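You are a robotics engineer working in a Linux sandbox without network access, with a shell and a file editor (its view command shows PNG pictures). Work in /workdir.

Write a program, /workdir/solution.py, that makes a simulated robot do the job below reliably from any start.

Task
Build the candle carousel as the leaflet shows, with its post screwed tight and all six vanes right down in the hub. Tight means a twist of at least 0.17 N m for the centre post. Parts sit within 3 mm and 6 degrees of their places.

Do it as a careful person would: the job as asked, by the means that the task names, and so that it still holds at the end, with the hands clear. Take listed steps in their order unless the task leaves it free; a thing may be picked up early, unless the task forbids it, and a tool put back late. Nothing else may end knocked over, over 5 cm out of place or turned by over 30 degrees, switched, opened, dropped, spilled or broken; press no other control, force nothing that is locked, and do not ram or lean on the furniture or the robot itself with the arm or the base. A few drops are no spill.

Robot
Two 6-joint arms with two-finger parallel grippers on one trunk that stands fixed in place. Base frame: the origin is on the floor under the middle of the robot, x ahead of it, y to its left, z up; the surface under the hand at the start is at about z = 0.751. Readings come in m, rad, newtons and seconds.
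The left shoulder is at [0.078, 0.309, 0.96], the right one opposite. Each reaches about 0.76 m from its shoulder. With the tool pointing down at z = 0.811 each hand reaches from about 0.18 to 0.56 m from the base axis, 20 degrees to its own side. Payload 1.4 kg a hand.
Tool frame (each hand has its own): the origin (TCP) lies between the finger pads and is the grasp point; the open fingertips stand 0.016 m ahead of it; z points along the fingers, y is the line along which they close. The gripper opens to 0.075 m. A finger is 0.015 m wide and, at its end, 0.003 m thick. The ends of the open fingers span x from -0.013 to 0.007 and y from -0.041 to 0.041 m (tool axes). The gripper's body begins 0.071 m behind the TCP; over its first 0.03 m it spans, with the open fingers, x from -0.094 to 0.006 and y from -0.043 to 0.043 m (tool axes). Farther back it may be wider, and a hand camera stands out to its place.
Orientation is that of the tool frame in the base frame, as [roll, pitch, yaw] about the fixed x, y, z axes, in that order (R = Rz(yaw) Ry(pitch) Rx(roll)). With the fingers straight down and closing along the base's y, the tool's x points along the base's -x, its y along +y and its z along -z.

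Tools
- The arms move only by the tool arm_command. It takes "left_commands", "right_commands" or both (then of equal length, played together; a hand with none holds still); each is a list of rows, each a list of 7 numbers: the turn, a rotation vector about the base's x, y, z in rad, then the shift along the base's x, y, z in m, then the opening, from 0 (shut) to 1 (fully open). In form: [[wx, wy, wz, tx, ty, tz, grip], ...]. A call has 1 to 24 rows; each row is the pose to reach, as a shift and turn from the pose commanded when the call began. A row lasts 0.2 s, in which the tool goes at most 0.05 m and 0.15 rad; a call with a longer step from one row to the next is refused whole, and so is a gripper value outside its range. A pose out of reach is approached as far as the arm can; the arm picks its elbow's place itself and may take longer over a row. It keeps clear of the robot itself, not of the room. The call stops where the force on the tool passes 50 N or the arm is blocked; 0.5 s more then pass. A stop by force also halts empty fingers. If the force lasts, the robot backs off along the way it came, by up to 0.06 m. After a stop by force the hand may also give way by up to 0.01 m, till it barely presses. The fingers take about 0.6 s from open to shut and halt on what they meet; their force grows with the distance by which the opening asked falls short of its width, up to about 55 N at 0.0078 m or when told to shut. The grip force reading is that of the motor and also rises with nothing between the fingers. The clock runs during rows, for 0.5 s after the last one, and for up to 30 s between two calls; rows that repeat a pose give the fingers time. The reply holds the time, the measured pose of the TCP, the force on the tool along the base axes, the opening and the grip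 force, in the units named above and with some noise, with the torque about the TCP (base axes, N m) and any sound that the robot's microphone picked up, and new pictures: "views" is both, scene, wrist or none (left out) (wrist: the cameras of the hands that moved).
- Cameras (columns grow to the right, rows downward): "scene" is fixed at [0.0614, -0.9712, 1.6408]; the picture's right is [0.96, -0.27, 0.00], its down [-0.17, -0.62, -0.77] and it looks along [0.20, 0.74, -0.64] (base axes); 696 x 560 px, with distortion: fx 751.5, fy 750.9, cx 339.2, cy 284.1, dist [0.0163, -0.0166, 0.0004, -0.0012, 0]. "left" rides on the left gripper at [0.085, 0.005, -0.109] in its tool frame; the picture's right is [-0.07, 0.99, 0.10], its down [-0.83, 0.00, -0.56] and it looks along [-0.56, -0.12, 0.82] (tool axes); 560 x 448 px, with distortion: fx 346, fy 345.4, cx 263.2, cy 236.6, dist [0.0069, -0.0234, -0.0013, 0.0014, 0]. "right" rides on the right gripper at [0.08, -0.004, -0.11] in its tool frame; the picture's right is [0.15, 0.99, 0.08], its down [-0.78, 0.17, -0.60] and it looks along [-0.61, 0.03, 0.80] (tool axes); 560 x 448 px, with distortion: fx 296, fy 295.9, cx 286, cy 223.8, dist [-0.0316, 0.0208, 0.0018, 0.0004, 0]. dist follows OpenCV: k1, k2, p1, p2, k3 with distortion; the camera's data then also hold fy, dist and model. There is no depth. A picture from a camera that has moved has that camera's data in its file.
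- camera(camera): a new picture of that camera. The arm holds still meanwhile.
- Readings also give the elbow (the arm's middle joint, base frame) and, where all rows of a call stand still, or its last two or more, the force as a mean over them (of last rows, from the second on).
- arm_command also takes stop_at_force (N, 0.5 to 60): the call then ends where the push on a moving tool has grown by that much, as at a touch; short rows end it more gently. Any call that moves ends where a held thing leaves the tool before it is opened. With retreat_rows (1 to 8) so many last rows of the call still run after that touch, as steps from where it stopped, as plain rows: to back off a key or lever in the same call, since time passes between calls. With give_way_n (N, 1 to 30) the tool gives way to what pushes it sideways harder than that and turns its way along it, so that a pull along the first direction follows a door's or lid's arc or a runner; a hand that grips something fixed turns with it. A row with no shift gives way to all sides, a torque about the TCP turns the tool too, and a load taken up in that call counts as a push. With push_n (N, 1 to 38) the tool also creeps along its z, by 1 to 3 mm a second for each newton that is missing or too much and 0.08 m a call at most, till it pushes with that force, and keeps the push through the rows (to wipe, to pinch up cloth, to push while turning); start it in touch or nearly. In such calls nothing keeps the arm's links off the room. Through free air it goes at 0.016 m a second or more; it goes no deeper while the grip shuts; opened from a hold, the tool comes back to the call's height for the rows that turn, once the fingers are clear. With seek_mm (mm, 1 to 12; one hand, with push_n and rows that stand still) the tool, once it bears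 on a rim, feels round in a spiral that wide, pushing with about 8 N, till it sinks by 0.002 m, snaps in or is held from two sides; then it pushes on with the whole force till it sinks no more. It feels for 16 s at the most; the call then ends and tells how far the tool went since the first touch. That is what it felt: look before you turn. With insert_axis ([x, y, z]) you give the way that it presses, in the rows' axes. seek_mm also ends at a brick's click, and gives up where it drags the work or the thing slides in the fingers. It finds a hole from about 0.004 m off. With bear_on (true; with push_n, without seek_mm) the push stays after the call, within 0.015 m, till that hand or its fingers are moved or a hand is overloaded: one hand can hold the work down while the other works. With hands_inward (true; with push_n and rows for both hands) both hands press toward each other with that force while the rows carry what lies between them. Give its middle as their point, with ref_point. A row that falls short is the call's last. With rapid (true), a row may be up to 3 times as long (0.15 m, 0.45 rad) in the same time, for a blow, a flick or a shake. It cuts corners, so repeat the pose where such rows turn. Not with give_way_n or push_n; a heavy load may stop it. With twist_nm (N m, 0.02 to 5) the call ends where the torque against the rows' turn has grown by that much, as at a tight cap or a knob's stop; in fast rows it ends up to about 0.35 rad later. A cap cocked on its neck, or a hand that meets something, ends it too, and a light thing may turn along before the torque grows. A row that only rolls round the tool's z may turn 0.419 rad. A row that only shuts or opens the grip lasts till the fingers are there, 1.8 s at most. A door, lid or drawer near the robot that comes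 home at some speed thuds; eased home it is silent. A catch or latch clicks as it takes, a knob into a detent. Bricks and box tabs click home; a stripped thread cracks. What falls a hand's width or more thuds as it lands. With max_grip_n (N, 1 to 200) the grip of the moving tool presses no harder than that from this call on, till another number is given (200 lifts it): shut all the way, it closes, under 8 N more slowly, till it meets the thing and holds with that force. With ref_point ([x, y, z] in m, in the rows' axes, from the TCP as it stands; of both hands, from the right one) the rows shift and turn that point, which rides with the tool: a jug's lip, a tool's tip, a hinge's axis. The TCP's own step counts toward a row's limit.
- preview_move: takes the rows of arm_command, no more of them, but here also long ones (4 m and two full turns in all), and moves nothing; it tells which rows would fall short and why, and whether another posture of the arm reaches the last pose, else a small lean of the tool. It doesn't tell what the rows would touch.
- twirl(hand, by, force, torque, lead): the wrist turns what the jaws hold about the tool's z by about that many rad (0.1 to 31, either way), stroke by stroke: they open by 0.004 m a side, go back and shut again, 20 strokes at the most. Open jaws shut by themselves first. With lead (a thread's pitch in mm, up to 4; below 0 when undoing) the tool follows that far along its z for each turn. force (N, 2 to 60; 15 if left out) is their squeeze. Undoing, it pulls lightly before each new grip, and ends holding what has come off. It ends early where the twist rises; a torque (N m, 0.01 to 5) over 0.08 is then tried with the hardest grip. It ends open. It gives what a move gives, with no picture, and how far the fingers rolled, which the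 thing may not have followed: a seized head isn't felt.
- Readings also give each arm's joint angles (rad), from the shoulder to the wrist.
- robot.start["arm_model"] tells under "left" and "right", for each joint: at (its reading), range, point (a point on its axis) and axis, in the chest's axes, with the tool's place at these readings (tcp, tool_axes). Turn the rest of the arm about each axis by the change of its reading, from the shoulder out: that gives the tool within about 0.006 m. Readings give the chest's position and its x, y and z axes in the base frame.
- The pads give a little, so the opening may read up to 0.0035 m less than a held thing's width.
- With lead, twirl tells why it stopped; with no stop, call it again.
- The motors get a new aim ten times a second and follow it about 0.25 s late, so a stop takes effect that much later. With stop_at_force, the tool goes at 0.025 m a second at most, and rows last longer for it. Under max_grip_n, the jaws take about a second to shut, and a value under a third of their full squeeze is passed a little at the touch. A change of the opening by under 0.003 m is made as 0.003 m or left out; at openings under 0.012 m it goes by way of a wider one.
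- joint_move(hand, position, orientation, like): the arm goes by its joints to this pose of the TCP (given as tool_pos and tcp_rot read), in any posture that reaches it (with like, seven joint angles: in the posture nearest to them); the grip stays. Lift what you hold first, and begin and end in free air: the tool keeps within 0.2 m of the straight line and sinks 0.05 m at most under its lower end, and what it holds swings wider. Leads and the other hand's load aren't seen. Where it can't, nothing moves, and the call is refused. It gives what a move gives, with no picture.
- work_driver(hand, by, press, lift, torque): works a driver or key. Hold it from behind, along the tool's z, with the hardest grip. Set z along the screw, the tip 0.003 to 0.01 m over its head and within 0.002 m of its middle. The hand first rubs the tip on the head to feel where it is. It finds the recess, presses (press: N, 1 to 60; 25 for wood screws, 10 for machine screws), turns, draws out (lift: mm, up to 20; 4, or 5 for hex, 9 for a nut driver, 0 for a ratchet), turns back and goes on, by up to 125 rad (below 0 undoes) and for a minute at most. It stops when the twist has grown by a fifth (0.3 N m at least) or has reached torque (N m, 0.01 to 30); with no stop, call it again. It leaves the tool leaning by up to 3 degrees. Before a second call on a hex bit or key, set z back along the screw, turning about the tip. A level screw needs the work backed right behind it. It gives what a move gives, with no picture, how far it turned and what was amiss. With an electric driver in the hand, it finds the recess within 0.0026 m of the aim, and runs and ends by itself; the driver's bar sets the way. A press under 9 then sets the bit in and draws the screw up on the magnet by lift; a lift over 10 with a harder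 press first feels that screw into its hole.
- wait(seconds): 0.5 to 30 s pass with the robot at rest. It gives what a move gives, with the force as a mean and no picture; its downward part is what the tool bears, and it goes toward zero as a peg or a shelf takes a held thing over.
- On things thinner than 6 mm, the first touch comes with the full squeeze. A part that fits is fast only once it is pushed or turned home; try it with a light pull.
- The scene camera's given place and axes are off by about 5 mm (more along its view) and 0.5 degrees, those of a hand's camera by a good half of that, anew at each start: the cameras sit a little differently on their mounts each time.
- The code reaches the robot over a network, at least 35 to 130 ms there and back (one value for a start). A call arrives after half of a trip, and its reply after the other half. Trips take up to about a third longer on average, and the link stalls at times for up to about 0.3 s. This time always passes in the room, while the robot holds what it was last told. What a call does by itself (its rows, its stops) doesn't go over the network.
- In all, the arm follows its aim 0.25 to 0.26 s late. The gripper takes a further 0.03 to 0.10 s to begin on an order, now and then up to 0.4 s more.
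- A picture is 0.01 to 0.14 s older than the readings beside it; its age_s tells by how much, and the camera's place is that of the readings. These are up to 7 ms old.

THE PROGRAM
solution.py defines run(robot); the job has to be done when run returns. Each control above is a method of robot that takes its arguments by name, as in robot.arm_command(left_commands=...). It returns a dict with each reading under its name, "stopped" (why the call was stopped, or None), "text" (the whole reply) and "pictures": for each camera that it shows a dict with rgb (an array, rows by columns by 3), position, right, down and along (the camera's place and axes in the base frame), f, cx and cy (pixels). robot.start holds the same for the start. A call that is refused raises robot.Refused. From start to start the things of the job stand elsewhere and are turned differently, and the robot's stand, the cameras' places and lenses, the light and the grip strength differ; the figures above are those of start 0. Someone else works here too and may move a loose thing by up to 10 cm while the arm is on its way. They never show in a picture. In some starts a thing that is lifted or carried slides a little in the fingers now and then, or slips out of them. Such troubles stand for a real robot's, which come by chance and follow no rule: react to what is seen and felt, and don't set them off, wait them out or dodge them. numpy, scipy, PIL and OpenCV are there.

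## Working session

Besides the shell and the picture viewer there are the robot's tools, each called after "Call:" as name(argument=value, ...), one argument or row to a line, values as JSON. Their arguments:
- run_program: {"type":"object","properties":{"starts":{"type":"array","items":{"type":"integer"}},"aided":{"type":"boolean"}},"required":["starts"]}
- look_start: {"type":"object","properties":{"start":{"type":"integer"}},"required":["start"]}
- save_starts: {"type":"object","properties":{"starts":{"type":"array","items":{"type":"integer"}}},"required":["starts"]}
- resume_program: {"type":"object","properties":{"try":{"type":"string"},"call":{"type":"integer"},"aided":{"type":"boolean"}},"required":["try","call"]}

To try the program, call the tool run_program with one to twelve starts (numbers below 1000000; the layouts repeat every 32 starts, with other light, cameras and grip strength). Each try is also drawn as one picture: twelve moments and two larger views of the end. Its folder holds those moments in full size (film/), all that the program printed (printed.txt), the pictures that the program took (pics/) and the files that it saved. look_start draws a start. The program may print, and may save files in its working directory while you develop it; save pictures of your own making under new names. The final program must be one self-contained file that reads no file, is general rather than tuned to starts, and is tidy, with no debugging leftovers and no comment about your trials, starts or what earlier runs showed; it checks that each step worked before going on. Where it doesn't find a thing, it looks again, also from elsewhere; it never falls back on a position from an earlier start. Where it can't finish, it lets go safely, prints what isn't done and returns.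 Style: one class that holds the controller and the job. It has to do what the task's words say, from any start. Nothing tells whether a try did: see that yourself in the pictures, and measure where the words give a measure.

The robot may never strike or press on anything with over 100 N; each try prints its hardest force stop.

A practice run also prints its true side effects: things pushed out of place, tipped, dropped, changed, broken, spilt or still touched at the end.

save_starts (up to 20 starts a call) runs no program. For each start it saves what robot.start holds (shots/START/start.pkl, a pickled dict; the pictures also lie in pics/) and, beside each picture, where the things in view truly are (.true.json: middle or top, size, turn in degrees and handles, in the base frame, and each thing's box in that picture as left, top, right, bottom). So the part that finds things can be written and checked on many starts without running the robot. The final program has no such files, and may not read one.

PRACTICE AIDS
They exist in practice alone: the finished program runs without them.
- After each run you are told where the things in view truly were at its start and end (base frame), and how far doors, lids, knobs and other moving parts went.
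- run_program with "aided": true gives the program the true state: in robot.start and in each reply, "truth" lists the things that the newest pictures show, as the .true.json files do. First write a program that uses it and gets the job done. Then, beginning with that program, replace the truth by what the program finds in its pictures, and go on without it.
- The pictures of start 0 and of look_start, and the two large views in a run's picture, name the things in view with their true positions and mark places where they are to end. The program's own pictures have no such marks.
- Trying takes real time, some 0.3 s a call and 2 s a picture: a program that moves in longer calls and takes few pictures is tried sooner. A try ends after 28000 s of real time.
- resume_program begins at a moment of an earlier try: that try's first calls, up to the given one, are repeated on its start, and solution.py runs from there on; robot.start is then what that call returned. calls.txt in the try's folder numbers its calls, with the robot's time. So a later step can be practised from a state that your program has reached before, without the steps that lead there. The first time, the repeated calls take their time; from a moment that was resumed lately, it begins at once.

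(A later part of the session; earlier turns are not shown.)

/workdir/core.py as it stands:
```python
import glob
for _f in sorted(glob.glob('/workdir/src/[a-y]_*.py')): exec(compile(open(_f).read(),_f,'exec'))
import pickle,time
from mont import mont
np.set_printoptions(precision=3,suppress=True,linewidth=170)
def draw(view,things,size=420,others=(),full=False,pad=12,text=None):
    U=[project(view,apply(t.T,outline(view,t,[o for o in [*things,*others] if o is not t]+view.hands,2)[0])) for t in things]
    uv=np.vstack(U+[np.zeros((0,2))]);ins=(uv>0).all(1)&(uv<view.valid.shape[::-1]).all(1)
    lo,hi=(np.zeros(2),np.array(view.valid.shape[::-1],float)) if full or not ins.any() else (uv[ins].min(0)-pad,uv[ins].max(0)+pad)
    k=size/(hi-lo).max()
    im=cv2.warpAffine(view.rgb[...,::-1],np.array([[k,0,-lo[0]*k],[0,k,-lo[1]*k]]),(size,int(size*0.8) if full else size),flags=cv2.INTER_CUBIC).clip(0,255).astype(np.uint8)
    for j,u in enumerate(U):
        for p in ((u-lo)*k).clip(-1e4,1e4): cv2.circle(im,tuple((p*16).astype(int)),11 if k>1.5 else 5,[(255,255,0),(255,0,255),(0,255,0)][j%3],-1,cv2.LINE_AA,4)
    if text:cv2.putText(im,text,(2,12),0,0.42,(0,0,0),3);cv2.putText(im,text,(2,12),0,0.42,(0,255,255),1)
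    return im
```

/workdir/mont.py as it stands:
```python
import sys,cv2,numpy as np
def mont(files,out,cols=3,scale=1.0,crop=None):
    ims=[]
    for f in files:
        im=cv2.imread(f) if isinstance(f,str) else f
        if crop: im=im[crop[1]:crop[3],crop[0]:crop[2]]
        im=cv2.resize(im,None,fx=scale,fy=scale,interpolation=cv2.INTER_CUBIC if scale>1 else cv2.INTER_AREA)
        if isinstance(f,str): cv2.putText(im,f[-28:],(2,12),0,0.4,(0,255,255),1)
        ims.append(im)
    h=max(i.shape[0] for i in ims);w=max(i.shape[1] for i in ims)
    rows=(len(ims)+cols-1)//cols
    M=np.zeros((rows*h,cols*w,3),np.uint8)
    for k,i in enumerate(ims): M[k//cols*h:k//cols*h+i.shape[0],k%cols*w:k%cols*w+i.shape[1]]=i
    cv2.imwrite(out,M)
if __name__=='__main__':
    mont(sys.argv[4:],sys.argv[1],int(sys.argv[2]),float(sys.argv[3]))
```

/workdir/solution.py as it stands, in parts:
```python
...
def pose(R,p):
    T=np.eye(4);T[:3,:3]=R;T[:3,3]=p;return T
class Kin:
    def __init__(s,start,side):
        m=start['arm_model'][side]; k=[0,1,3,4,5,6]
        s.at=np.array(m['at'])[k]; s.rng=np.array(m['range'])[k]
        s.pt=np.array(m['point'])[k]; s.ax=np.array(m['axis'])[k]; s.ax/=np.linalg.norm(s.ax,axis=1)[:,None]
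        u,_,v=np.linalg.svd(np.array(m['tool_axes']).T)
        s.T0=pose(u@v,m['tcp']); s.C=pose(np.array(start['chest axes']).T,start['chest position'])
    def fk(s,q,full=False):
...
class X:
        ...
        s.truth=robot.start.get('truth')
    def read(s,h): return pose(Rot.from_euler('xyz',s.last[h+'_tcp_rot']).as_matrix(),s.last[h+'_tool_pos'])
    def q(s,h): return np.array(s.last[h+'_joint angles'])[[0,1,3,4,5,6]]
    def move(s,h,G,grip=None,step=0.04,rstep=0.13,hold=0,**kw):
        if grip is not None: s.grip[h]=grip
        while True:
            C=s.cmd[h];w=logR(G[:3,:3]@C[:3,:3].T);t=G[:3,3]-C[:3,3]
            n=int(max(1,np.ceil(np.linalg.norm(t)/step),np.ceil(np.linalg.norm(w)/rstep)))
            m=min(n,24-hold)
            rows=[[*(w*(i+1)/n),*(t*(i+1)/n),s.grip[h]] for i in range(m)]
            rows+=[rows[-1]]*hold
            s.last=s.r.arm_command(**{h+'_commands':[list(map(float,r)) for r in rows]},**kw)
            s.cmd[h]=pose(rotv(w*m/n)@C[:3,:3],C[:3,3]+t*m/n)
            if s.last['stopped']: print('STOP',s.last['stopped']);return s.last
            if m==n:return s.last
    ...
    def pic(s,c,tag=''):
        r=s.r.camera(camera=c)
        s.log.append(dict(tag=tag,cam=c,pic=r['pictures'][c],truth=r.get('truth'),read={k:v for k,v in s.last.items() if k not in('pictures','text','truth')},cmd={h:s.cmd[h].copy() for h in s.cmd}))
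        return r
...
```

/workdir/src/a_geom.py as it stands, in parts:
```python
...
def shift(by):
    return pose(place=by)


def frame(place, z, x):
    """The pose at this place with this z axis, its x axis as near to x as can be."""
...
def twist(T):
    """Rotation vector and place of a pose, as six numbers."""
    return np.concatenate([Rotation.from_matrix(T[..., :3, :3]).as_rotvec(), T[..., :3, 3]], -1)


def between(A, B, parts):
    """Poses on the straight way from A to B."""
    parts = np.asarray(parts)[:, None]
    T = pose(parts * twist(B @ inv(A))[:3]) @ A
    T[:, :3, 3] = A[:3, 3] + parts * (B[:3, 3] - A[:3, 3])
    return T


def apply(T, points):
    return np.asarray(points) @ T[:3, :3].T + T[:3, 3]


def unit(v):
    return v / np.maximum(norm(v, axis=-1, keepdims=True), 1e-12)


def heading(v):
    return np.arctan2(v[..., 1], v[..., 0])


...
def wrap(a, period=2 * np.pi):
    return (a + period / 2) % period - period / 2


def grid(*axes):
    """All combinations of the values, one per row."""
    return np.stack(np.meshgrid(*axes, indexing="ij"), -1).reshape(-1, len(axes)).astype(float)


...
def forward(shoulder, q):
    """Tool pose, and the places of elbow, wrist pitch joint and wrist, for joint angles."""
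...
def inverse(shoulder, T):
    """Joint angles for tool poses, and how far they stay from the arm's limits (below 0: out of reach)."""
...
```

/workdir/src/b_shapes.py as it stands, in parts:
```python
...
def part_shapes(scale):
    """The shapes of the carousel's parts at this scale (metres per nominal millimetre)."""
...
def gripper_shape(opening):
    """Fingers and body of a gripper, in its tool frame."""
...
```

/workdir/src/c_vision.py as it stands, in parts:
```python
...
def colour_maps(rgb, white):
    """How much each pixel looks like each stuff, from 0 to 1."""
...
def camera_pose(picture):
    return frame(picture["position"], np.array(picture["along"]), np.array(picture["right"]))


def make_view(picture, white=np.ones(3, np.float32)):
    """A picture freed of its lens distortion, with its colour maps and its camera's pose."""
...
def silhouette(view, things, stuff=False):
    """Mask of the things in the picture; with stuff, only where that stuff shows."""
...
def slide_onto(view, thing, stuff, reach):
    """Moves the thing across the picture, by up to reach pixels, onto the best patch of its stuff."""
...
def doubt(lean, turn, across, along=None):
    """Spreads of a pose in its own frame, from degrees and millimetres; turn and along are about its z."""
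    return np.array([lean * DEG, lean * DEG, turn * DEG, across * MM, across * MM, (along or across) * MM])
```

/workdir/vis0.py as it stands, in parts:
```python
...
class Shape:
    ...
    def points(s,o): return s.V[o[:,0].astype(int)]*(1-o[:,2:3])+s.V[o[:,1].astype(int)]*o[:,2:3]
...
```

```bash
cd /workdir; cat > src/d_room.py <<'E'
# ---------------------------------------------------------------- clearance

def block(low, high, round_=0.0, T=np.eye(4), scale=1.0):
    """A box between two corners in the frame T, its upright edges rounded."""
    low, high = np.array(low) * scale, np.array(high) * scale
    return Record(T=T @ shift((low + high) / 2), half=(high - low) / 2, round=round_ * scale)


def column(radius, low, high, centre=(0, 0), scale=1.0):
    x, y = centre[:2]
    return block((x - radius, y - radius, low), (x + radius, y + radius, high), radius, scale=scale)


def part_blocks(scale):
    """The parts as obstacles."""
    return {"base": [column(BASE_R, 0, BASE_TOP, scale=scale), column(3, 0, STUD_TOP, scale=scale)]
            + [column(CUP_R, 0, CUP_TOP, cup, scale) for cup in CUPS],
            "post": [column(11, 0, POST_TOP, scale=scale), column(2, 0, PIN_TOP, scale=scale)],
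            "candle": [column(CANDLE_R, 0, CANDLE_TOP + 5, scale=scale)],
            "hub": [column(HUB_R, 0, HUB_TOP, scale=scale)],
            "vane": [block((-5, -2, -STEM_HALF), (36, 2, STEM_HALF), scale=scale),
                     block((-5, -2, -TAB_DEPTH), (5, 2, 0), scale=scale),
                     block((31, -15, -1), (55, 15, 1), T=pose(30 * DEG * X), scale=scale),
                     block((50, -21, -1), (BLADE_END, 21, 1), 7, pose(30 * DEG * X), scale)]}


def placed(blocks, T):
    return [Record(T=T @ b.T, half=b.half, round=b.round) for b in blocks]


def distance(blocks, points, far=0.06):
    """Distance of each point from the nearest block, up to far."""
    flat = points.reshape(-1, 3)
    columns = np.ascontiguousarray(flat.T)
    result = np.full(len(flat), far)
    for b in blocks:
        span = abs(b.T[:3, :3]) @ b.half + far
        near = np.flatnonzero(abs(columns[2] - b.T[2, 3]) < span[2])
        for axis in (1, 0):
            near = near[abs(columns[axis, near] - b.T[axis, 3]) < span[axis]]
        p = abs((flat[near] - b.T[:3, 3]) @ b.T[:3, :3]) - b.half + [b.round, b.round, 0]
        side = np.hypot(*np.maximum(p[:, :2], 0).T) + np.minimum(np.maximum(p[:, 0], p[:, 1]), 0) - b.round
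        d = np.hypot(np.maximum(side, 0), np.maximum(p[:, 2], 0)) + np.minimum(np.maximum(side, p[:, 2]), 0)
        result[near] = np.minimum(result[near], d)
    return result.reshape(points.shape[:-1])


def block_dots(blocks):
    """Points that fill the blocks, about a centimetre apart."""
    dots = []
    for b in blocks:
        p = grid(*[np.linspace(-h, h, int(h / 0.006) + 2) for h in b.half])
        core = p[:, :2].clip(b.round - b.half[:2], b.half[:2] - b.round)
        p[:, :2] = core + unit(p[:, :2] - core) * np.minimum(norm(p[:, :2] - core, axis=1), b.round)[:, None]
        dots.append(apply(b.T, p))
    return np.vstack(dots)


def hand_balls(opening, camera):
    """Gripper and camera as balls (x, y, z, radius) in the tool frame."""
    cuts = ((16, -6.7, 2.8, 2), (8, -13.5, 4.4, 3), (0, -20, 6, 4), (-11, -29.5, 8.4, 4),
            (-25, -44, 14, 5), (-40, -64, 20, 6), (-55, -94, 26, 7))
    fingers = [[x, side * (opening / MM / 2 + y), z, 0] for z, back, thick, count in cuts
               for x in np.linspace(back, 5.5, count) for y in (0, thick) for side in (-1, 1)]
    body = [[x, y, -77, 16] for x in (-82, -56, -31, -6) for y in (-30, 0, 30)]
    body += [[-44, 0, z, 32] for z in (-110, -140, -170)]
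    lens = apply(camera, [0, 0, -0.014])
    rod = np.c_[np.linspace([-0.016, 0, -0.12], lens, 7), [0.007] * 6 + [0.021]]
    return np.vstack([np.array(fingers + body) * MM, rod])


E
cat > src/m_class.py <<'E'
# ---------------------------------------------------------------- the controller and the job

TABLE_GUESS = 0.751
HAND_DOWN = pose(np.pi * Y)
DITHER = 0.012 * np.array([1, 1, -1, 1, 1, 1])


def hand_turn(yaw, pitch=0.0, roll=0.0):
    """Tool orientations: fingers down, camera looking toward yaw, then leaned ahead and sideways."""
    yaw, pitch, roll = (np.asarray(a, float)[..., None] for a in (yaw, pitch, roll))
    return pose(yaw * Z) @ pose(roll * X) @ pose(-pitch * Y) @ HAND_DOWN


class Carousel:
    """Drives the two arms and builds the carousel."""

    def __init__(self, robot):
        self.robot = robot
        self.reply = robot.start
        self.left, self.right = self.arms = [self.make_arm(side) for side in ("left", "right")]
        self.table = TABLE_GUESS
        self.things = []
        self.fixtures = []
        self.base = None
        self.set_scale(1.06 * MM)

    def make_arm(self, side):
        start = self.robot.start
        axis, hinge = np.array(start["arm_model"][side]["point"][:2])
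        arm = Record(side=side, shoulder=np.r_[axis[:2], hinge[2]] + start["chest position"], offsets=np.zeros(6),
                     sag=0.0, opening=OPEN, load=None, white=np.ones(3, np.float32))
        arm.command = self.read_pose(arm)
        arm.told_mount = arm.mount = inv(arm.command) @ camera_pose(start["pictures"][side])
        return arm

    def set_scale(self, scale):
        self.scale, self.shapes, self.blocks = scale, part_shapes(scale), part_blocks(scale)

    def make_thing(self, kind, T):
        return Record(kind=kind, shape=self.shapes[kind], T=T, doubt=doubt(5, 20, 10), match=0.0, seen=0.0)

    def spot(self, thing, point):
        """Where a point of a part, in its nominal millimetres, lies."""
        return apply(thing.T, np.asarray(point) * self.scale)

    def other(self, arm):
        return self.right if arm is self.left else self.left

    # ------------------------------------------------------------ readings

    def read_pose(self, arm):
        turn = Rotation.from_euler("xyz", self.reply[arm.side + "_tcp_rot"]).as_rotvec()
        return pose(turn, self.reply[arm.side + "_tool_pos"])

    def width(self, arm):
        return max(self.reply[arm.side + "_width"], 0.0)

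    @staticmethod
    def joint_errors(arm, q):
        """True less read joint angles: fixed offsets, and a sag that grows with each joint's lever."""
        _, elbow, knuckle, wrist = forward(arm.shoulder, q)
        elbow, knuckle, wrist = (norm((p - arm.shoulder)[..., :2], axis=-1) for p in (elbow, knuckle, wrist))
        levers = np.stack([0 * wrist, wrist, wrist - elbow, wrist - knuckle, 0 * wrist, 0 * wrist], -1)
        return arm.offsets + arm.sag * levers

    def true_pose(self, arm, told):
        q = inverse(arm.shoulder, told)[0]
        return forward(arm.shoulder, q + self.joint_errors(arm, q))[0]

    def joints(self, arm, T):
        """The joint readings that put the tool truly at T, and their slack."""
        q = inverse(arm.shoulder, T)[0]
        reached = norm(forward(arm.shoulder, q)[0][..., :3, 3] - T[..., :3, 3], axis=-1) < 1e-4
        q = q - self.joint_errors(arm, q - arm.offsets)
        slack = np.minimum(np.minimum(q - JOINT_LOW, JOINT_HIGH - q).min(-1), (q[..., 2] - 0.5) / 2)
        return q, np.where(reached, slack, -1.0)

    def tool(self, arm):
        return self.true_pose(arm, self.read_pose(arm))

    def aim(self, arm):
        return self.true_pose(arm, arm.command)

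    # ------------------------------------------------------------ moving

    def play(self, arm, joint_rows, openings=None, **options):
        """Sends joint angles as rows; tells whether they all ran."""
        poses = forward(arm.shoulder, joint_rows)[0]
        openings = np.broadcast_to(arm.opening if openings is None else openings, len(poses))
        while len(poses):
            turns = twist(poses @ inv(arm.command))[:, :3]
            count = min(24, np.argmax(np.r_[norm(turns, axis=1) > 2.8, True]))
            rows = np.c_[turns, poses[:, :3, 3] - arm.command[:3, 3], np.clip(openings / OPEN, 0, 1)][:count]
            self.reply = self.robot.arm_command(**{arm.side + "_commands": rows.tolist()}, **options)
            arm.command = self.read_pose(arm) if self.reply["stopped"] else poses[count - 1]
            arm.opening = openings[count - 1]
            if arm.load:
                arm.load.T = self.tool(arm) @ arm.hold
            if self.reply["stopped"]:
                return False
            poses, openings = poses[count:], openings[count:]
        return True

    def follow(self, arm, poses, shake=0.0, **options):
        """Leads the tool through true poses; shake dithers the joints so that their friction doesn't hold them."""
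        q, slack = self.joints(arm, np.asarray(poses))
        if slack.min() < -0.02:
            raise RuntimeError(f"the {arm.side} arm can't reach where it has to go")
        signs = (-1.0) ** np.arange(len(q)) * shake
        return self.play(arm, q + signs[:, None] * DITHER, **options)

    def glide(self, arm, goal, pace=0.012, rest=0, **options):
        """Goes straight to the goal, by pace metres a row, and stays there for rest rows."""
        start = self.aim(arm)
        way = max(norm(goal[:3, 3] - start[:3, 3]) / pace, norm(twist(goal @ inv(start))[:3]) / min(0.12, 10 * pace))
        count = int(way) + 1
        return self.follow(arm, between(start, goal, np.arange(1, count + rest + 1).clip(0, count) / count), **options)

    def settle(self, arm, goal, rows=20):
        """Comes to rest exactly at a goal close by, under a dither that dies away."""
        parts = np.arange(1, rows + 3)
        return self.follow(arm, between(self.aim(arm), goal, (parts / 4).clip(0, 1)),
                           shake=(1 - (parts - 1) / rows).clip(0, 1))

    def grip(self, arm, opening, force=None):
        options = {"max_grip_n": force} if force else {}
        self.play(arm, [inverse(arm.shoulder, arm.command)[0]] * 3, opening, **options)
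        return self.width(arm)

    def arm_balls(self, arm, q, opening=None, loaded=True):
        """The arm, with what it holds, as balls at true joint angles: their places and radii."""
        T, elbow, knuckle, wrist = forward(arm.shoulder, q)
        balls = hand_balls(max(arm.opening, self.width(arm)) if opening is None else opening, arm.mount)
        if arm.load and loaded:
            dots = apply(arm.hold, block_dots(self.blocks[arm.load.kind]))
            balls = np.vstack([balls, np.c_[dots, np.zeros(len(dots))]])
        hand = balls[:, :3] @ np.swapaxes(T[:, :3, :3], 1, 2) + T[:, None, :3, 3]
        across = np.c_[-np.sin(q[:, 0]), np.cos(q[:, 0]), 0 * q[:, 0]]
        motor = wrist + 0.055 * unit(np.cross(wrist - knuckle, across))
        links = np.stack([motor, (wrist + knuckle) / 2, *np.linspace(knuckle, elbow, 6)], 1)
        return np.concatenate([hand, links], 1), np.r_[balls[:, 3], [0.04] * 8]

    def obstacles(self, arm, skip=()):
        other = self.other(arm)
        blocks = [block((0.12, -2, 0), (2, 2, self.table)), column(0.06, 0, 2), *self.fixtures]
        for thing in self.things:
            if not any(thing is t for t in (arm.load, *skip)):
                blocks += placed(self.blocks[thing.kind], thing.T)
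        wide = self.width(other) / 2
        blocks += placed([block((-.03, -wide - .009, -.02), (.006, wide + .009, .016)),
                          block((-.095, -wide - .028, -.092), (.008, wide + .028, -.02)),
                          block((-.08, -.045, -.2), (0, .045, -.06)), block((0, -.025, -.145), (.115, .025, -.098))],
                         self.tool(other))
        places, radii = self.arm_balls(other, inverse(other.shoulder, self.tool(other))[0][None])
        return blocks + [column(r, p[2] - r, p[2] + r, p) for p, r in zip(places[0, -8:], radii[-8:] + 0.01)]

    def clearance(self, arm, poses, opening=None, skip=(), loaded=True, blocks=None):
        """How far the arm stays from everything at each of these tool poses (up to 0.04 m)."""
        if len(poses) == 0:
            return np.zeros(0)
        places, radii = self.arm_balls(arm, inverse(arm.shoulder, poses)[0], opening, loaded)
        blocks = self.obstacles(arm, skip) if blocks is None else blocks
        thin = radii == 0
        return np.minimum(distance(blocks, places[:, thin], 0.04).min(1),
                          (distance(blocks, places[:, ~thin], 0.08) - radii[~thin]).min(1))

    def travel(self, arm, goal, opening=None):
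        """Goes to the goal by the shortest of some ways that keep well clear of everything."""
        start = self.aim(arm)
        q0, q1 = self.joints(arm, np.array([start, goal]))[0]
        ups = [[q] + [self.raised(arm, T, up) for up in (0.05, 0.11, 0.19)] for q, T in ((q0, start), (q1, goal))]
        tucked = [np.r_[q[0], -0.15, 1.65, 1.1, 0, q[5]] for q in (q0, q1)]
        routes = [[q0, a, b, q1] for a in ups[0] for b in ups[1]]
        routes += [[q0, ups[0][k], *tucked, ups[1][k], q1] for k in range(4)]
        routes += [[q0, ups[0][k], via, ups[1][k], q1] for k in range(4) for via in (*tucked, np.mean(tucked, 0))]
        wide = max(arm.opening, self.width(arm), opening or 0)
        blocks, best = self.obstacles(arm), None
        for rows in sorted((self.spaced(arm, route) for route in routes), key=len):
            fine = np.linspace(np.vstack([q0, rows[:-1]]), rows, 3, endpoint=False, axis=1).reshape(-1, 6)
            fine = np.vstack([fine, q1])
            poses = forward(arm.shoulder, fine + self.joint_errors(arm, fine))[0]
            room = self.clearance(arm, poses, wide, blocks=blocks)
            gone = np.arange(len(room)) * 0.0015
            wanted = np.minimum(0.025, np.minimum(room[0] + gone, room[-1] + gone[::-1]) - 0.003)
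            lack = (wanted - room).max()
            if best is None or lack < best[0]:
                best = lack, rows, room.min() - min(room[0] - 0.003, room[-1] - 0.003, 0.004)
            if lack <= 0:
                break
        if best[2] < 0:
            raise RuntimeError(f"no clear way for the {arm.side} arm")
        if not self.play(arm, np.vstack([best[1], q1]), opening):
            raise RuntimeError(f"the {arm.side} arm was stopped on its way")

    def raised(self, arm, T, up):
        """Joint angles for a pose above T, drawn toward the shoulder as far as the reach demands."""
        inward = unit((arm.shoulder - T[:3, 3]) * [1, 1, 0])
        back, lean = grid(np.arange(0, 0.21, 0.02), np.arange(0, 0.7, 0.15)).T
        poses = pose(lean[:, None] * np.cross(Z, inward)) @ T
        poses[:, :3, 3] = T[:3, 3] + up * Z + back[:, None] * inward
        q, slack = self.joints(arm, poses)
        return q[np.argmin(back + 0.2 * lean + 9 * (slack < 0.02))].clip(JOINT_LOW + 0.02, JOINT_HIGH - 0.02)

    @staticmethod
    def spaced(arm, route):
        """Rows along a route of joint angles, each no longer than the robot takes."""
        dense = np.vstack([np.linspace(a, b, 12) for a, b in zip(route, route[1:])])
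        T = forward(arm.shoulder, dense)[0]
        steps = twist(inv(T[:-1]) @ T[1:])
        gone = np.r_[0, np.cumsum(np.maximum(norm(steps[:, :3], axis=1) / 0.13, norm(steps[:, 3:], axis=1) / 0.035))]
        at = np.linspace(0, gone[-1], int(gone[-1]) + 2)[1:]
        return np.stack([np.interp(at, gone, column_) for column_ in dense.T], 1)

    def park(self, arm):
        outward = np.sign(arm.shoulder[1]) * 0.45
        self.travel(arm, forward(arm.shoulder, [outward, -0.1, 1.75, 1.2, 0, 0])[0])

    # ------------------------------------------------------------ looking

    def look(self, arm):
        """A new picture from the hand's camera, with its true pose and the grippers that may hide things."""
        view = make_view(self.robot.camera(camera=arm.side)["pictures"][arm.side], arm.white)
        view.arm, view.told, view.opening = arm, view.T @ inv(arm.told_mount), self.width(arm)
        other = self.other(arm)
        view.hands = [Record(shape=gripper_shape(view.opening)),
                      Record(shape=gripper_shape(self.width(other)), T=self.tool(other))]
        self.place_view(view)
        if arm.load:
            arm.load.T = view.tool @ arm.hold
        return view

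    def place_view(self, view):
        view.tool = view.hands[0].T = self.true_pose(view.arm, view.told)
        view.T = view.tool @ view.arm.mount

    def viewpoints(self, arm, target, ranges, gaze=20 * DEG):
        """Reachable, clear tool poses from which the camera sees the target ahead of the fingers."""
        yaw, ahead, aside, far = grid(np.arange(-105, 106, 15) * DEG, np.arange(-15, 50, 15) * DEG,
                                      np.arange(-30, 31, 15) * DEG, ranges).T
        poses = hand_turn(heading(target - arm.shoulder), ahead, aside) @ pose(yaw[:, None] * Z)
        seen_at = arm.mount[:3, 3] + far[:, None] * [-np.sin(gaze), 0, np.cos(gaze)]
        poses = shift(target) @ poses @ shift(-seen_at)
        poses = poses[self.joints(arm, poses)[1] > 0.08]
        return poses[self.clearance(arm, poses, OPEN) > 0.02]

    def find_fingers(self, arm, views):
        """Corrects the camera's place on the hand, and its white balance, by the look of the open fingers."""
        places, greys = [], []
        for view in views:
            fingers = Record(shape=view.hands[0].shape, T=view.tool, doubt=doubt(0.06, 0.06, 3))
            fit([Record(**{**vars(view), "hands": []})], [fingers])
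            places.append(twist(inv(fingers.T) @ view.tool))
            inside = cv2.erode(silhouette(view, [fingers], "dark"), np.ones((9, 9), np.uint8))
            greys.append(np.median(view.rgb[inside > 0], axis=0))
        arm.mount = pose(*np.median(places, axis=0).reshape(2, 3)) @ arm.mount
        grey = np.mean(greys, axis=0)
        arm.white = (grey / grey.mean()).astype(np.float32)

    def calibrate(self, sights):
        """Finds the joints' errors, the parts' size and the base's pose that explain all sights of the base."""
        mounts = [arm.mount for arm in self.arms]
        start = self.base.T
        spreads = np.r_[np.array([.7, 1, 1.5, 2.5, 2, 3]) * DEG, 0.015, [0.25 * DEG] * 3, [0.7 * MM] * 3]

        def misses(x):
            for arm, mount, values in zip(self.arms, mounts, x[5:].reshape(2, -1) * spreads):
                arm.offsets, arm.sag = values[:6], 0.015 + values[6]
                arm.mount = pose(values[7:10], values[10:]) @ mount
            self.base.T = pose((heading(start[:3, 0]) + x[0]) * Z, start[:3, 3] + x[1:4])
            result = [x[5:]]
            for view, seen, spread in sights:
                self.place_view(view)
                seen = seen.copy()
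                seen[:3, 3] *= 1 + x[4]
                miss = twist(inv(view.T @ seen) @ self.base.T)
                miss[2] = wrap(miss[2], np.pi / 2)
                result.append(np.linalg.solve(np.linalg.cholesky(2 * spread + np.diag(doubt(.2, .2, .7) ** 2)), miss))
            return np.concatenate(result)

        x = least_squares(misses, np.zeros(5 + 2 * len(spreads)), x_scale="jac", loss="soft_l1", f_scale=2.5).x
        left_over = misses(x)
        self.set_scale(self.scale * (1 + x[4]))
        self.base.shape, self.table = self.shapes["base"], self.base.T[2, 3]
        return np.sqrt(np.mean(left_over ** 2))

    def sight_base(self, arm, count=7):
        """Looks at the base from postures as different as can be; returns the views and the base's pose in each."""
        poses = self.viewpoints(arm, self.base.T[:3, 3], [0.26, 0.31, 0.36])
        q = self.joints(arm, poses)[0] * [3, 1.5, 1, 1.5, 2, 0.7]
        chosen = [int(np.argmin(norm(q - q.mean(0), axis=1)))]
        while len(chosen) < count:
            chosen.append(int(np.argmax(norm(q[:, None] - q[chosen], axis=2).min(1))))
        views = []
        for k in sorted(chosen, key=lambda k: q[k, 5]):
            self.travel(arm, poses[k], OPEN)
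            views.append(self.look(arm))
        self.find_fingers(arm, views)
        sights = []
        for view in views:
            view.maps = colour_maps(view.rgb, arm.white)
            self.place_view(view)
            base = self.make_thing("base", self.base.T)
            base.doubt = doubt(6, 6, 30)
            slide_onto(view, base, "blue", 60)
            fit([view], [base], passes=ROUGH[:1] + ROUGH)
            if base.match > 0.5:
                sights.append((view, inv(view.T) @ base.T, base.spread))
        return sights

E
cat > dev.py <<'E'

# ================================================================ development only
import pickle,time,builtins,os,traceback
np.set_printoptions(precision=3,suppress=True,linewidth=200)
_lf=open('out.txt','w')
def print(*a): builtins.print(*a,file=_lf,flush=True)
def mm(v): return (np.asarray(v)*1e3).round(1)
def tw(T): t=twist(T);return '%s deg %s mm'%((t[:3]/DEG).round(1),mm(t[3:]))
class Spy:
    def __init__(s,r): s.r=r;s.start=r.start;s.Refused=r.Refused;s.n=0;s.truth={};s.t=0;s.note(r.start)
    def note(s,r):
        s.t=r.get('time',s.t)
        if r.get('truth') is not None and r.get('pictures'): s.last_truth=r['truth']
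    def __getattr__(s,k):
        def f(**kw):
            r=getattr(s.r,k)(**kw);s.n+=1;s.note(r)
            ex=[l for l in r['text'].split('\n') if not l.startswith(('time','left_','right_','chest','taken','left joints','right joints'))]
            if ex:print('  #%d'%s.n,k,' | '.join(ex)[:260])
            return r
        return f
class Dev(Carousel):
    def __init__(s,robot):
        Carousel.__init__(s,Spy(robot));os.makedirs('views',exist_ok=True)
    def say(s,*a): print('#%d t%.0f'%(s.robot.n,s.robot.t),*a)
    def look(s,arm):
        v=Carousel.look(s,arm);v.n=s.robot.n;v.truth=getattr(s.robot,'last_truth',None)
        pickle.dump(dict(rgb=v.rgb.round().astype(np.uint8),valid=v.valid>0,focal=v.focal,centre=v.centre,T=v.T,tool=v.tool,told=v.told,side=arm.side,opening=v.opening,white=arm.white,other=(s.width(s.other(arm)),v.hands[1].T),truth=v.truth,scale=s.scale,table=s.table,things=[(t.kind,t.T) for t in s.things]),open('views/%03d.pkl'%v.n,'wb'))
        return v
    def true(s,name,near=None):
        L=[t for t in s.robot.last_truth if t['name'].endswith(name) and 'centre' in t]
        if near is not None:L.sort(key=lambda t:norm(np.array(t['centre'])-near))
        return L
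    def check(s,tag):
        s.say('CHECKPOINT',tag);pickle.dump({k:v for k,v in vars(s).items() if k not in('robot','reply')},open('state_%s.pkl'%tag,'wb'))
    def restore(s,path):
        vars(s).update(pickle.load(open(path,'rb')))
    def st(s,arm,tag=''):
        T=s.tool(arm);A=s.aim(arm)
        s.say(tag,'p',mm(T[:3,3]),'err',mm(T[:3,3]-A[:3,3]),(twist(T@inv(A))[:3]/DEG).round(1),'F',s.reply[arm.side+'_ft_force'],'M',s.reply[arm.side+'_ft_torque'],'w',mm(s.width(arm)),s.reply[arm.side+'_grasp_force'])
    def snap(s,view,things,tag,**k): cv2.imwrite('views/%03d_%s.jpg'%(view.n,tag),draw(view,things,text='%d %s'%(view.n,tag),**k),[1,92])
E
sed -n '/^def draw/,$p' core.py >> dev.py
cat > mk.sh <<'E'
#!/bin/sh
cd /workdir; cat src/[a-y]_*.py dev.py $1 > solution.py; python3 -m py_compile solution.py
E
chmod +x mk.sh
cat > x1.py <<'E'
def run(robot):
    s=Dev(robot);R,L=s.right,s.left
    b=s.true('carousel base')[0];TR=s.robot.last_truth
    s.base=s.make_thing('base',pose(b['yaw']*DEG*Z,b['centre'][:2]+[0.751]));s.things=[s.base]
    B=s.base.T[:3,3]
    s.fixtures=[block((0.1,-1,0),(1,1,0.85)),block((B[0]-0.08,-1,0),(1,B[1]-0.25,0.94)),block((B[0]+0.19,-1,0),(1,1,1.03))]
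    s.park(L);sights=s.sight_base(R);s.park(R);sights+=s.sight_base(L);s.park(L)
    t=time.time();s.say('cal',len(sights),s.calibrate(sights),time.time()-t,s.scale,tw(s.base.T),b)
    for a in s.arms:print(a.offsets/DEG,a.sag,tw(a.mount@inv(a.told_mount)))
    s.fixtures=[block((B[0]+0.19,-1,0),(1,1,1.03))];k=s.scale
    for t in TR:
        kind={'centre post':'post','vane hub':'hub','thin red candle':'candle'}.get(t['name'])
        if kind:s.things.append(s.make_thing(kind,pose(t['yaw']*DEG*Z,t['centre'][:2]+t['foot_top_z'][:1])))
        if t['name']=='wooden vane':s.things.append(s.make_thing('vane',pose(t['yaw']*DEG*Z,t['centre'])@pose(-(t['tilt']>4)*t['tilt']*DEG*X)@shift(np.array([-38.3,0,5.5])*k)))
    s.check('cal')
    # carry the base by its stud
    az=heading(B-R.shoulder);G=shift(s.spot(s.base,[0,0,WASHER_TOP])+0.003*Z)@hand_turn(az,10*DEG)@shift([0,0,-0.016])
    s.travel(R,shift(0.04*Z)@G,0.025);s.glide(R,G);s.st(R,'at');s.grip(R,0,200);s.st(R,'grip')
    s.glide(R,shift(0.015*Z)@G,0.003,2);s.st(R,'lift');v=s.look(R);print(s.true('carousel base'))
    G=shift([-0.065,0.02,0])@G;s.glide(R,shift(0.015*Z)@G,0.008);s.st(R,'moved');s.glide(R,G,0.003,2);s.grip(R,0.03);s.glide(R,shift([0.02,0.02,0.06])@G,openings=OPEN)
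    v=s.look(R);s.base.T=shift([-0.065,0.02,0])@s.base.T;slide_onto(v,s.base,'blue',40);fit([v],[s.base]);print(tw(s.base.T),s.true('carousel base'))
    post=[t for t in s.things if t.kind=='post'][0]
    def grasp():return shift(s.spot(post,[0,0,104]))@hand_turn(heading(post.T[:3,3]-R.shoulder),25*DEG)@shift([0.003,0,-0.008])
    s.travel(R,grasp()@shift(-0.06*Z),0.06);v=s.look(R);post.doubt=doubt(0.5,1,8);slide_onto(v,post,'brown',30);fit([v],[post]);print('post',tw(post.T),post.match);s.snap(v,[post],'post')
    s.glide(R,grasp());s.settle(R,grasp(),8);v=s.look(R);fit([v],[post]);print('post',tw(post.T),post.match);s.snap(v,[post],'post');s.settle(R,grasp(),8)
    s.grip(R,0,30);s.st(R,'grip');R.load=post;R.hold=inv(s.tool(R))@post.T
    s.glide(R,shift(0.04*Z)@s.aim(R));v=s.look(R);post.doubt=doubt(3,1,2);fit([v],[post]);print('held',tw(inv(R.hold)@inv(v.tool)@post.T),post.match);R.hold=inv(v.tool)@post.T;s.snap(v,[post],'held')
    def goal(h):
        d=heading(s.base.T[:3,3]-R.shoulder);x=(hand_turn(d,25*DEG)@R.hold)[:3,0]
        return frame(s.spot(s.base,[0,0,STUD_TOP])+h*Z,Z,x)@inv(R.hold)
    s.travel(R,goal(0.02))
    for h in(0.02,0.005,0.004):
        s.settle(R,goal(h));s.st(R,'hover');v=s.look(R);s.base.doubt=doubt(0.5,3,3);fit([v],[post,s.base]);print('held',tw(inv(R.hold)@inv(v.tool)@post.T),post.match,'rel',tw(inv(s.base.T)@post.T),mm(np.sqrt(np.diag(post.spread))));R.hold=inv(v.tool)@post.T;s.snap(v,[post,s.base],'hover')
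        print(mm(s.spot(post,[0,0,72.8])),tw(s.base.T),s.true('centre post'),s.true('carousel base'))
    s.check('hover')
E
./mk.sh x1.py
```

```text
(no output)
```

Call:
run_program(
  starts=[0],
  aided=true,
)

```text
start 0: the program ran to its end; ended at 106 s after 57 calls; force stops 0; side effects: carousel post is still touched; picture: runs/008_start0/film.png
truly, at the start (base frame, m): carousel base middle [0.431, -0.03, 0.769], turned -178.0 degrees; thin red candle middle [0.345, -0.229, 0.808], turned 84.0 degrees; thin red candle middle [0.347, -0.281, 0.808], turned -5.0 degrees; thin red candle middle [0.349, -0.332, 0.808], turned -32.0 degrees; thin red candle middle [0.351, -0.384, 0.808], turned 1.0 degrees; vane hub middle [0.448, -0.176, 0.776], turned 145.0 degrees; wooden vane middle [0.27, 0.297, 0.764], turned -68.0 degrees; wooden vane middle [0.405, 0.321, 0.785], turned -86.0 degrees; wooden vane middle [0.542, 0.326, 0.764], turned 5.0 degrees; wooden vane middle [0.327, 0.183, 0.785], turned -86.0 degrees; wooden vane middle [0.415, 0.189, 0.785], turned -86.0 degrees; wooden vane middle [0.502, 0.196, 0.785], turned -86.0 degrees; centre post middle [0.493, -0.36, 0.844], turned -51.0 degrees; vane board middle [0.41, 0.253, 0.768], turned -86.0 degrees; carousel post board middle [0.435, -0.303, 0.766], turned -88.0 degrees; black bag middle [0.079, 0.782, 0.95], its own corners [[-0.045, 0.581, 0.949], [0.218, 0.592, 0.952], [0.202, 0.991, 0.949], [-0.061, 0.98, 0.949]], 100% lying open
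truly, at the end (base frame, m): carousel base middle [0.366, -0.011, 0.769], turned -178.0 degrees; thin red candle middle [0.345, -0.229, 0.808], turned 84.0 degrees; thin red candle middle [0.347, -0.281, 0.808], turned -5.0 degrees; thin red candle middle [0.349, -0.332, 0.808], turned -32.0 degrees; thin red candle middle [0.351, -0.384, 0.808], turned 1.0 degrees; vane hub middle [0.448, -0.176, 0.776], turned 145.0 degrees; wooden vane middle [0.27, 0.297, 0.764], turned -68.0 degrees; wooden vane middle [0.405, 0.321, 0.785], turned -86.0 degrees; wooden vane middle [0.542, 0.326, 0.764], turned 5.0 degrees; wooden vane middle [0.327, 0.183, 0.785], turned -86.0 degrees; wooden vane middle [0.415, 0.189, 0.785], turned -86.0 degrees; wooden vane middle [0.502, 0.196, 0.785], turned -86.0 degrees; centre post middle [0.367, -0.009, 0.869], turned -2.0 degrees; vane board middle [0.41, 0.253, 0.768], turned -86.0 degrees; carousel leaflet middle [0.686, -0.064, 0.884], turned -87.0 degrees; carousel post board middle [0.435, -0.303, 0.766], turned -88.0 degrees
```

```bash
cd /workdir; d=$(ls -d runs/* | tail -1); cut -c1-330 $d/out.txt; python3 mont.py v/a.png 4 1 $(ls $d/views/*.jpg | tail -5 | head -4)
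```

```text
#31 t55 cal 14 1.0257735039586513 1.3326125144958496 0.0011165925970308879 [  -0.    -0.  -176.3] deg [433.7 -16.2 752.3] mm {'name': 'carousel base', 'centre': [0.431, -0.03, 0.769], 'size': [0.157, 0.157, 0.035], 'yaw': -178.0, 'tilt': 0, 'foot_top_z': [0.751, 0.786]}
[ 2.199 -0.169  1.038  1.154  0.061  2.563] 0.006257040387534172 [-0.3 -0.   0.1] deg [1.9 0.9 0.2] mm
[ 1.048  0.004  0.287 -2.39   1.007  1.303] 0.00250665474506947 [-0. -0. -0.] deg [-0.8  0.8  2.8] mm
#31 t55 CHECKPOINT cal
#33 t61 at p [431.6 -18.  794.3] err [ 0.1 -0.1  3.9] [ 0.2 -0.1 -0. ] F [-1.6, -1.4, -1.3] M [0.01, -0.01, -0.02] w 25.2 0.1
#34 t62 grip p [432.1 -17.6 794.5] err [0.6 0.3 4.1] [ 0.2 -0.4  0.1] F [-1.4, 0.2, 1.3] M [0.01, 0.02, 0.0] w 7.0 55.1
#35 t64 lift p [427.8 -20.6 797. ] err [-3.6 -2.8 -8.4] [-0.7  0.8  0. ] F [0.0, -1.2, -2.6] M [-0.02, -0.01, 0.0] w 7.0 55.0
[{'name': 'carousel base', 'centre': [0.426, -0.033, 0.771], 'size': [0.157, 0.157, 0.035], 'yaw': -178.0, 'tilt': 1, 'foot_top_z': [0.75, 0.791]}]
#37 t67 moved p [366.4  -0.8 797.2] err [-0.1 -3.  -8.2] [-0.8  0.8  0. ] F [0.8, 0.0, -1.3] M [0.03, -0.08, -0.01] w 7.0 54.9
[  -0.4    0.5 -176. ] deg [368.3   1.1 752.2] mm [{'name': 'carousel base', 'centre': [0.366, -0.011, 0.769], 'size': [0.157, 0.157, 0.035], 'yaw': -178.0, 'tilt': 0, 'foot_top_z': [0.751, 0.786]}]
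post [  0.3  -1.2 -49.1] deg [ 500.7 -349.6  765.2] mm 0.978021978021978
post [  0.2  -1.2 -48.8] deg [ 501.6 -348.4  763.3] mm 0.9142857142857143
#48 t86 grip p [ 493.  -347.1  885.1] err [-0.2 -0.1 -0.3] [-0.   0.1 -0.1] F [0.0, 0.3, 0.3] M [0.01, 0.06, -0.02] w 23.5 27.2
held [ 0.7  0.  -0.1] deg [-0.7  1.  -7. ] mm 0.8507462686567164
#52 t95 hover p [364.1  -3.5 934.7] err [-0.8 -0.6 -1.2] [-0.3  0.4 -0. ] F [-0.1, -0.5, -0.9] M [0.01, -0.02, 0.01] w 23.2 25.7
held [-0.   0.1 -0. ] deg [ 0.3  0.6 -1.3] mm 0.8994974874371859 rel [ -0.4  -0.7 177.9] deg [ 2.9  0.5 51.9] mm [ 3.2  3.6 17.   0.2  0.2  0.4]
[367.7   0.6 885.9] [  -0.3    0.3 -176.2] deg [369.7   1.1 752.7] mm [{'name': 'centre post', 'centre': [0.367, -0.008, 0.883], 'size': [0.029, 0.029, 0.163], 'yaw': -2.0, 'tilt': 2, 'foot_top_z': [0.801, 0.966]}] [{'name': 'carousel base', 'centre': [0.366, -0.011, 0.769], 'size': [0.157, 0.157, 0.035], 'yaw': -178.0, 'tilt': 
#54 t101 hover p [364.7  -4.3 920.3] err [-0.8 -0.8 -2.6] [-0.2  0.4 -0.2] F [-1.1, -0.7, -0.3] M [0.04, 0.0, 0.0] w 23.2 25.7
held [ 0.   0.1 -0.1] deg [ 0.   0.2 -0.3] mm 0.9045226130653267 rel [ -0.5  -0.6 177.6] deg [ 1.6  1.2 37.2] mm [ 3.2  3.5 17.   0.2  0.2  0.4]
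[368.6   0.1 871.1] [  -0.2    0.3 -176.2] deg [369.4   1.2 752.6] mm [{'name': 'centre post', 'centre': [0.368, -0.009, 0.869], 'size': [0.029, 0.029, 0.163], 'yaw': -2.0, 'tilt': 2, 'foot_top_z': [0.787, 0.951]}] [{'name': 'carousel base', 'centre': [0.366, -0.011, 0.769], 'size': [0.157, 0.157, 0.035], 'yaw': -178.0, 'tilt': 
#56 t106 hover p [363.5  -4.5 920.3] err [-1.6 -1.  -1.7] [-0.4  0.4  0. ] F [-0.2, -0.8, 0.3] M [0.02, 0.02, 0.0] w 23.2 25.9
held [ 0.  -0.1  0. ] deg [-0.  -0.1  0.2] mm 0.8888888888888888 rel [ -0.4  -0.8 177.9] deg [ 2.5  1.6 37.2] mm [ 3.1  3.4 17.   0.2  0.2  0.4]
[367.7  -0.2 871.3] [  -0.2    0.3 -176.2] deg [369.4   1.2 752.9] mm [{'name': 'centre post', 'centre': [0.367, -0.009, 0.869], 'size': [0.029, 0.029, 0.163], 'yaw': -2.0, 'tilt': 2, 'foot_top_z': [0.787, 0.951]}] [{'name': 'carousel base', 'centre': [0.366, -0.011, 0.769], 'size': [0.157, 0.157, 0.035], 'yaw': -178.0, 'tilt': 
#57 t106 CHECKPOINT hover
```

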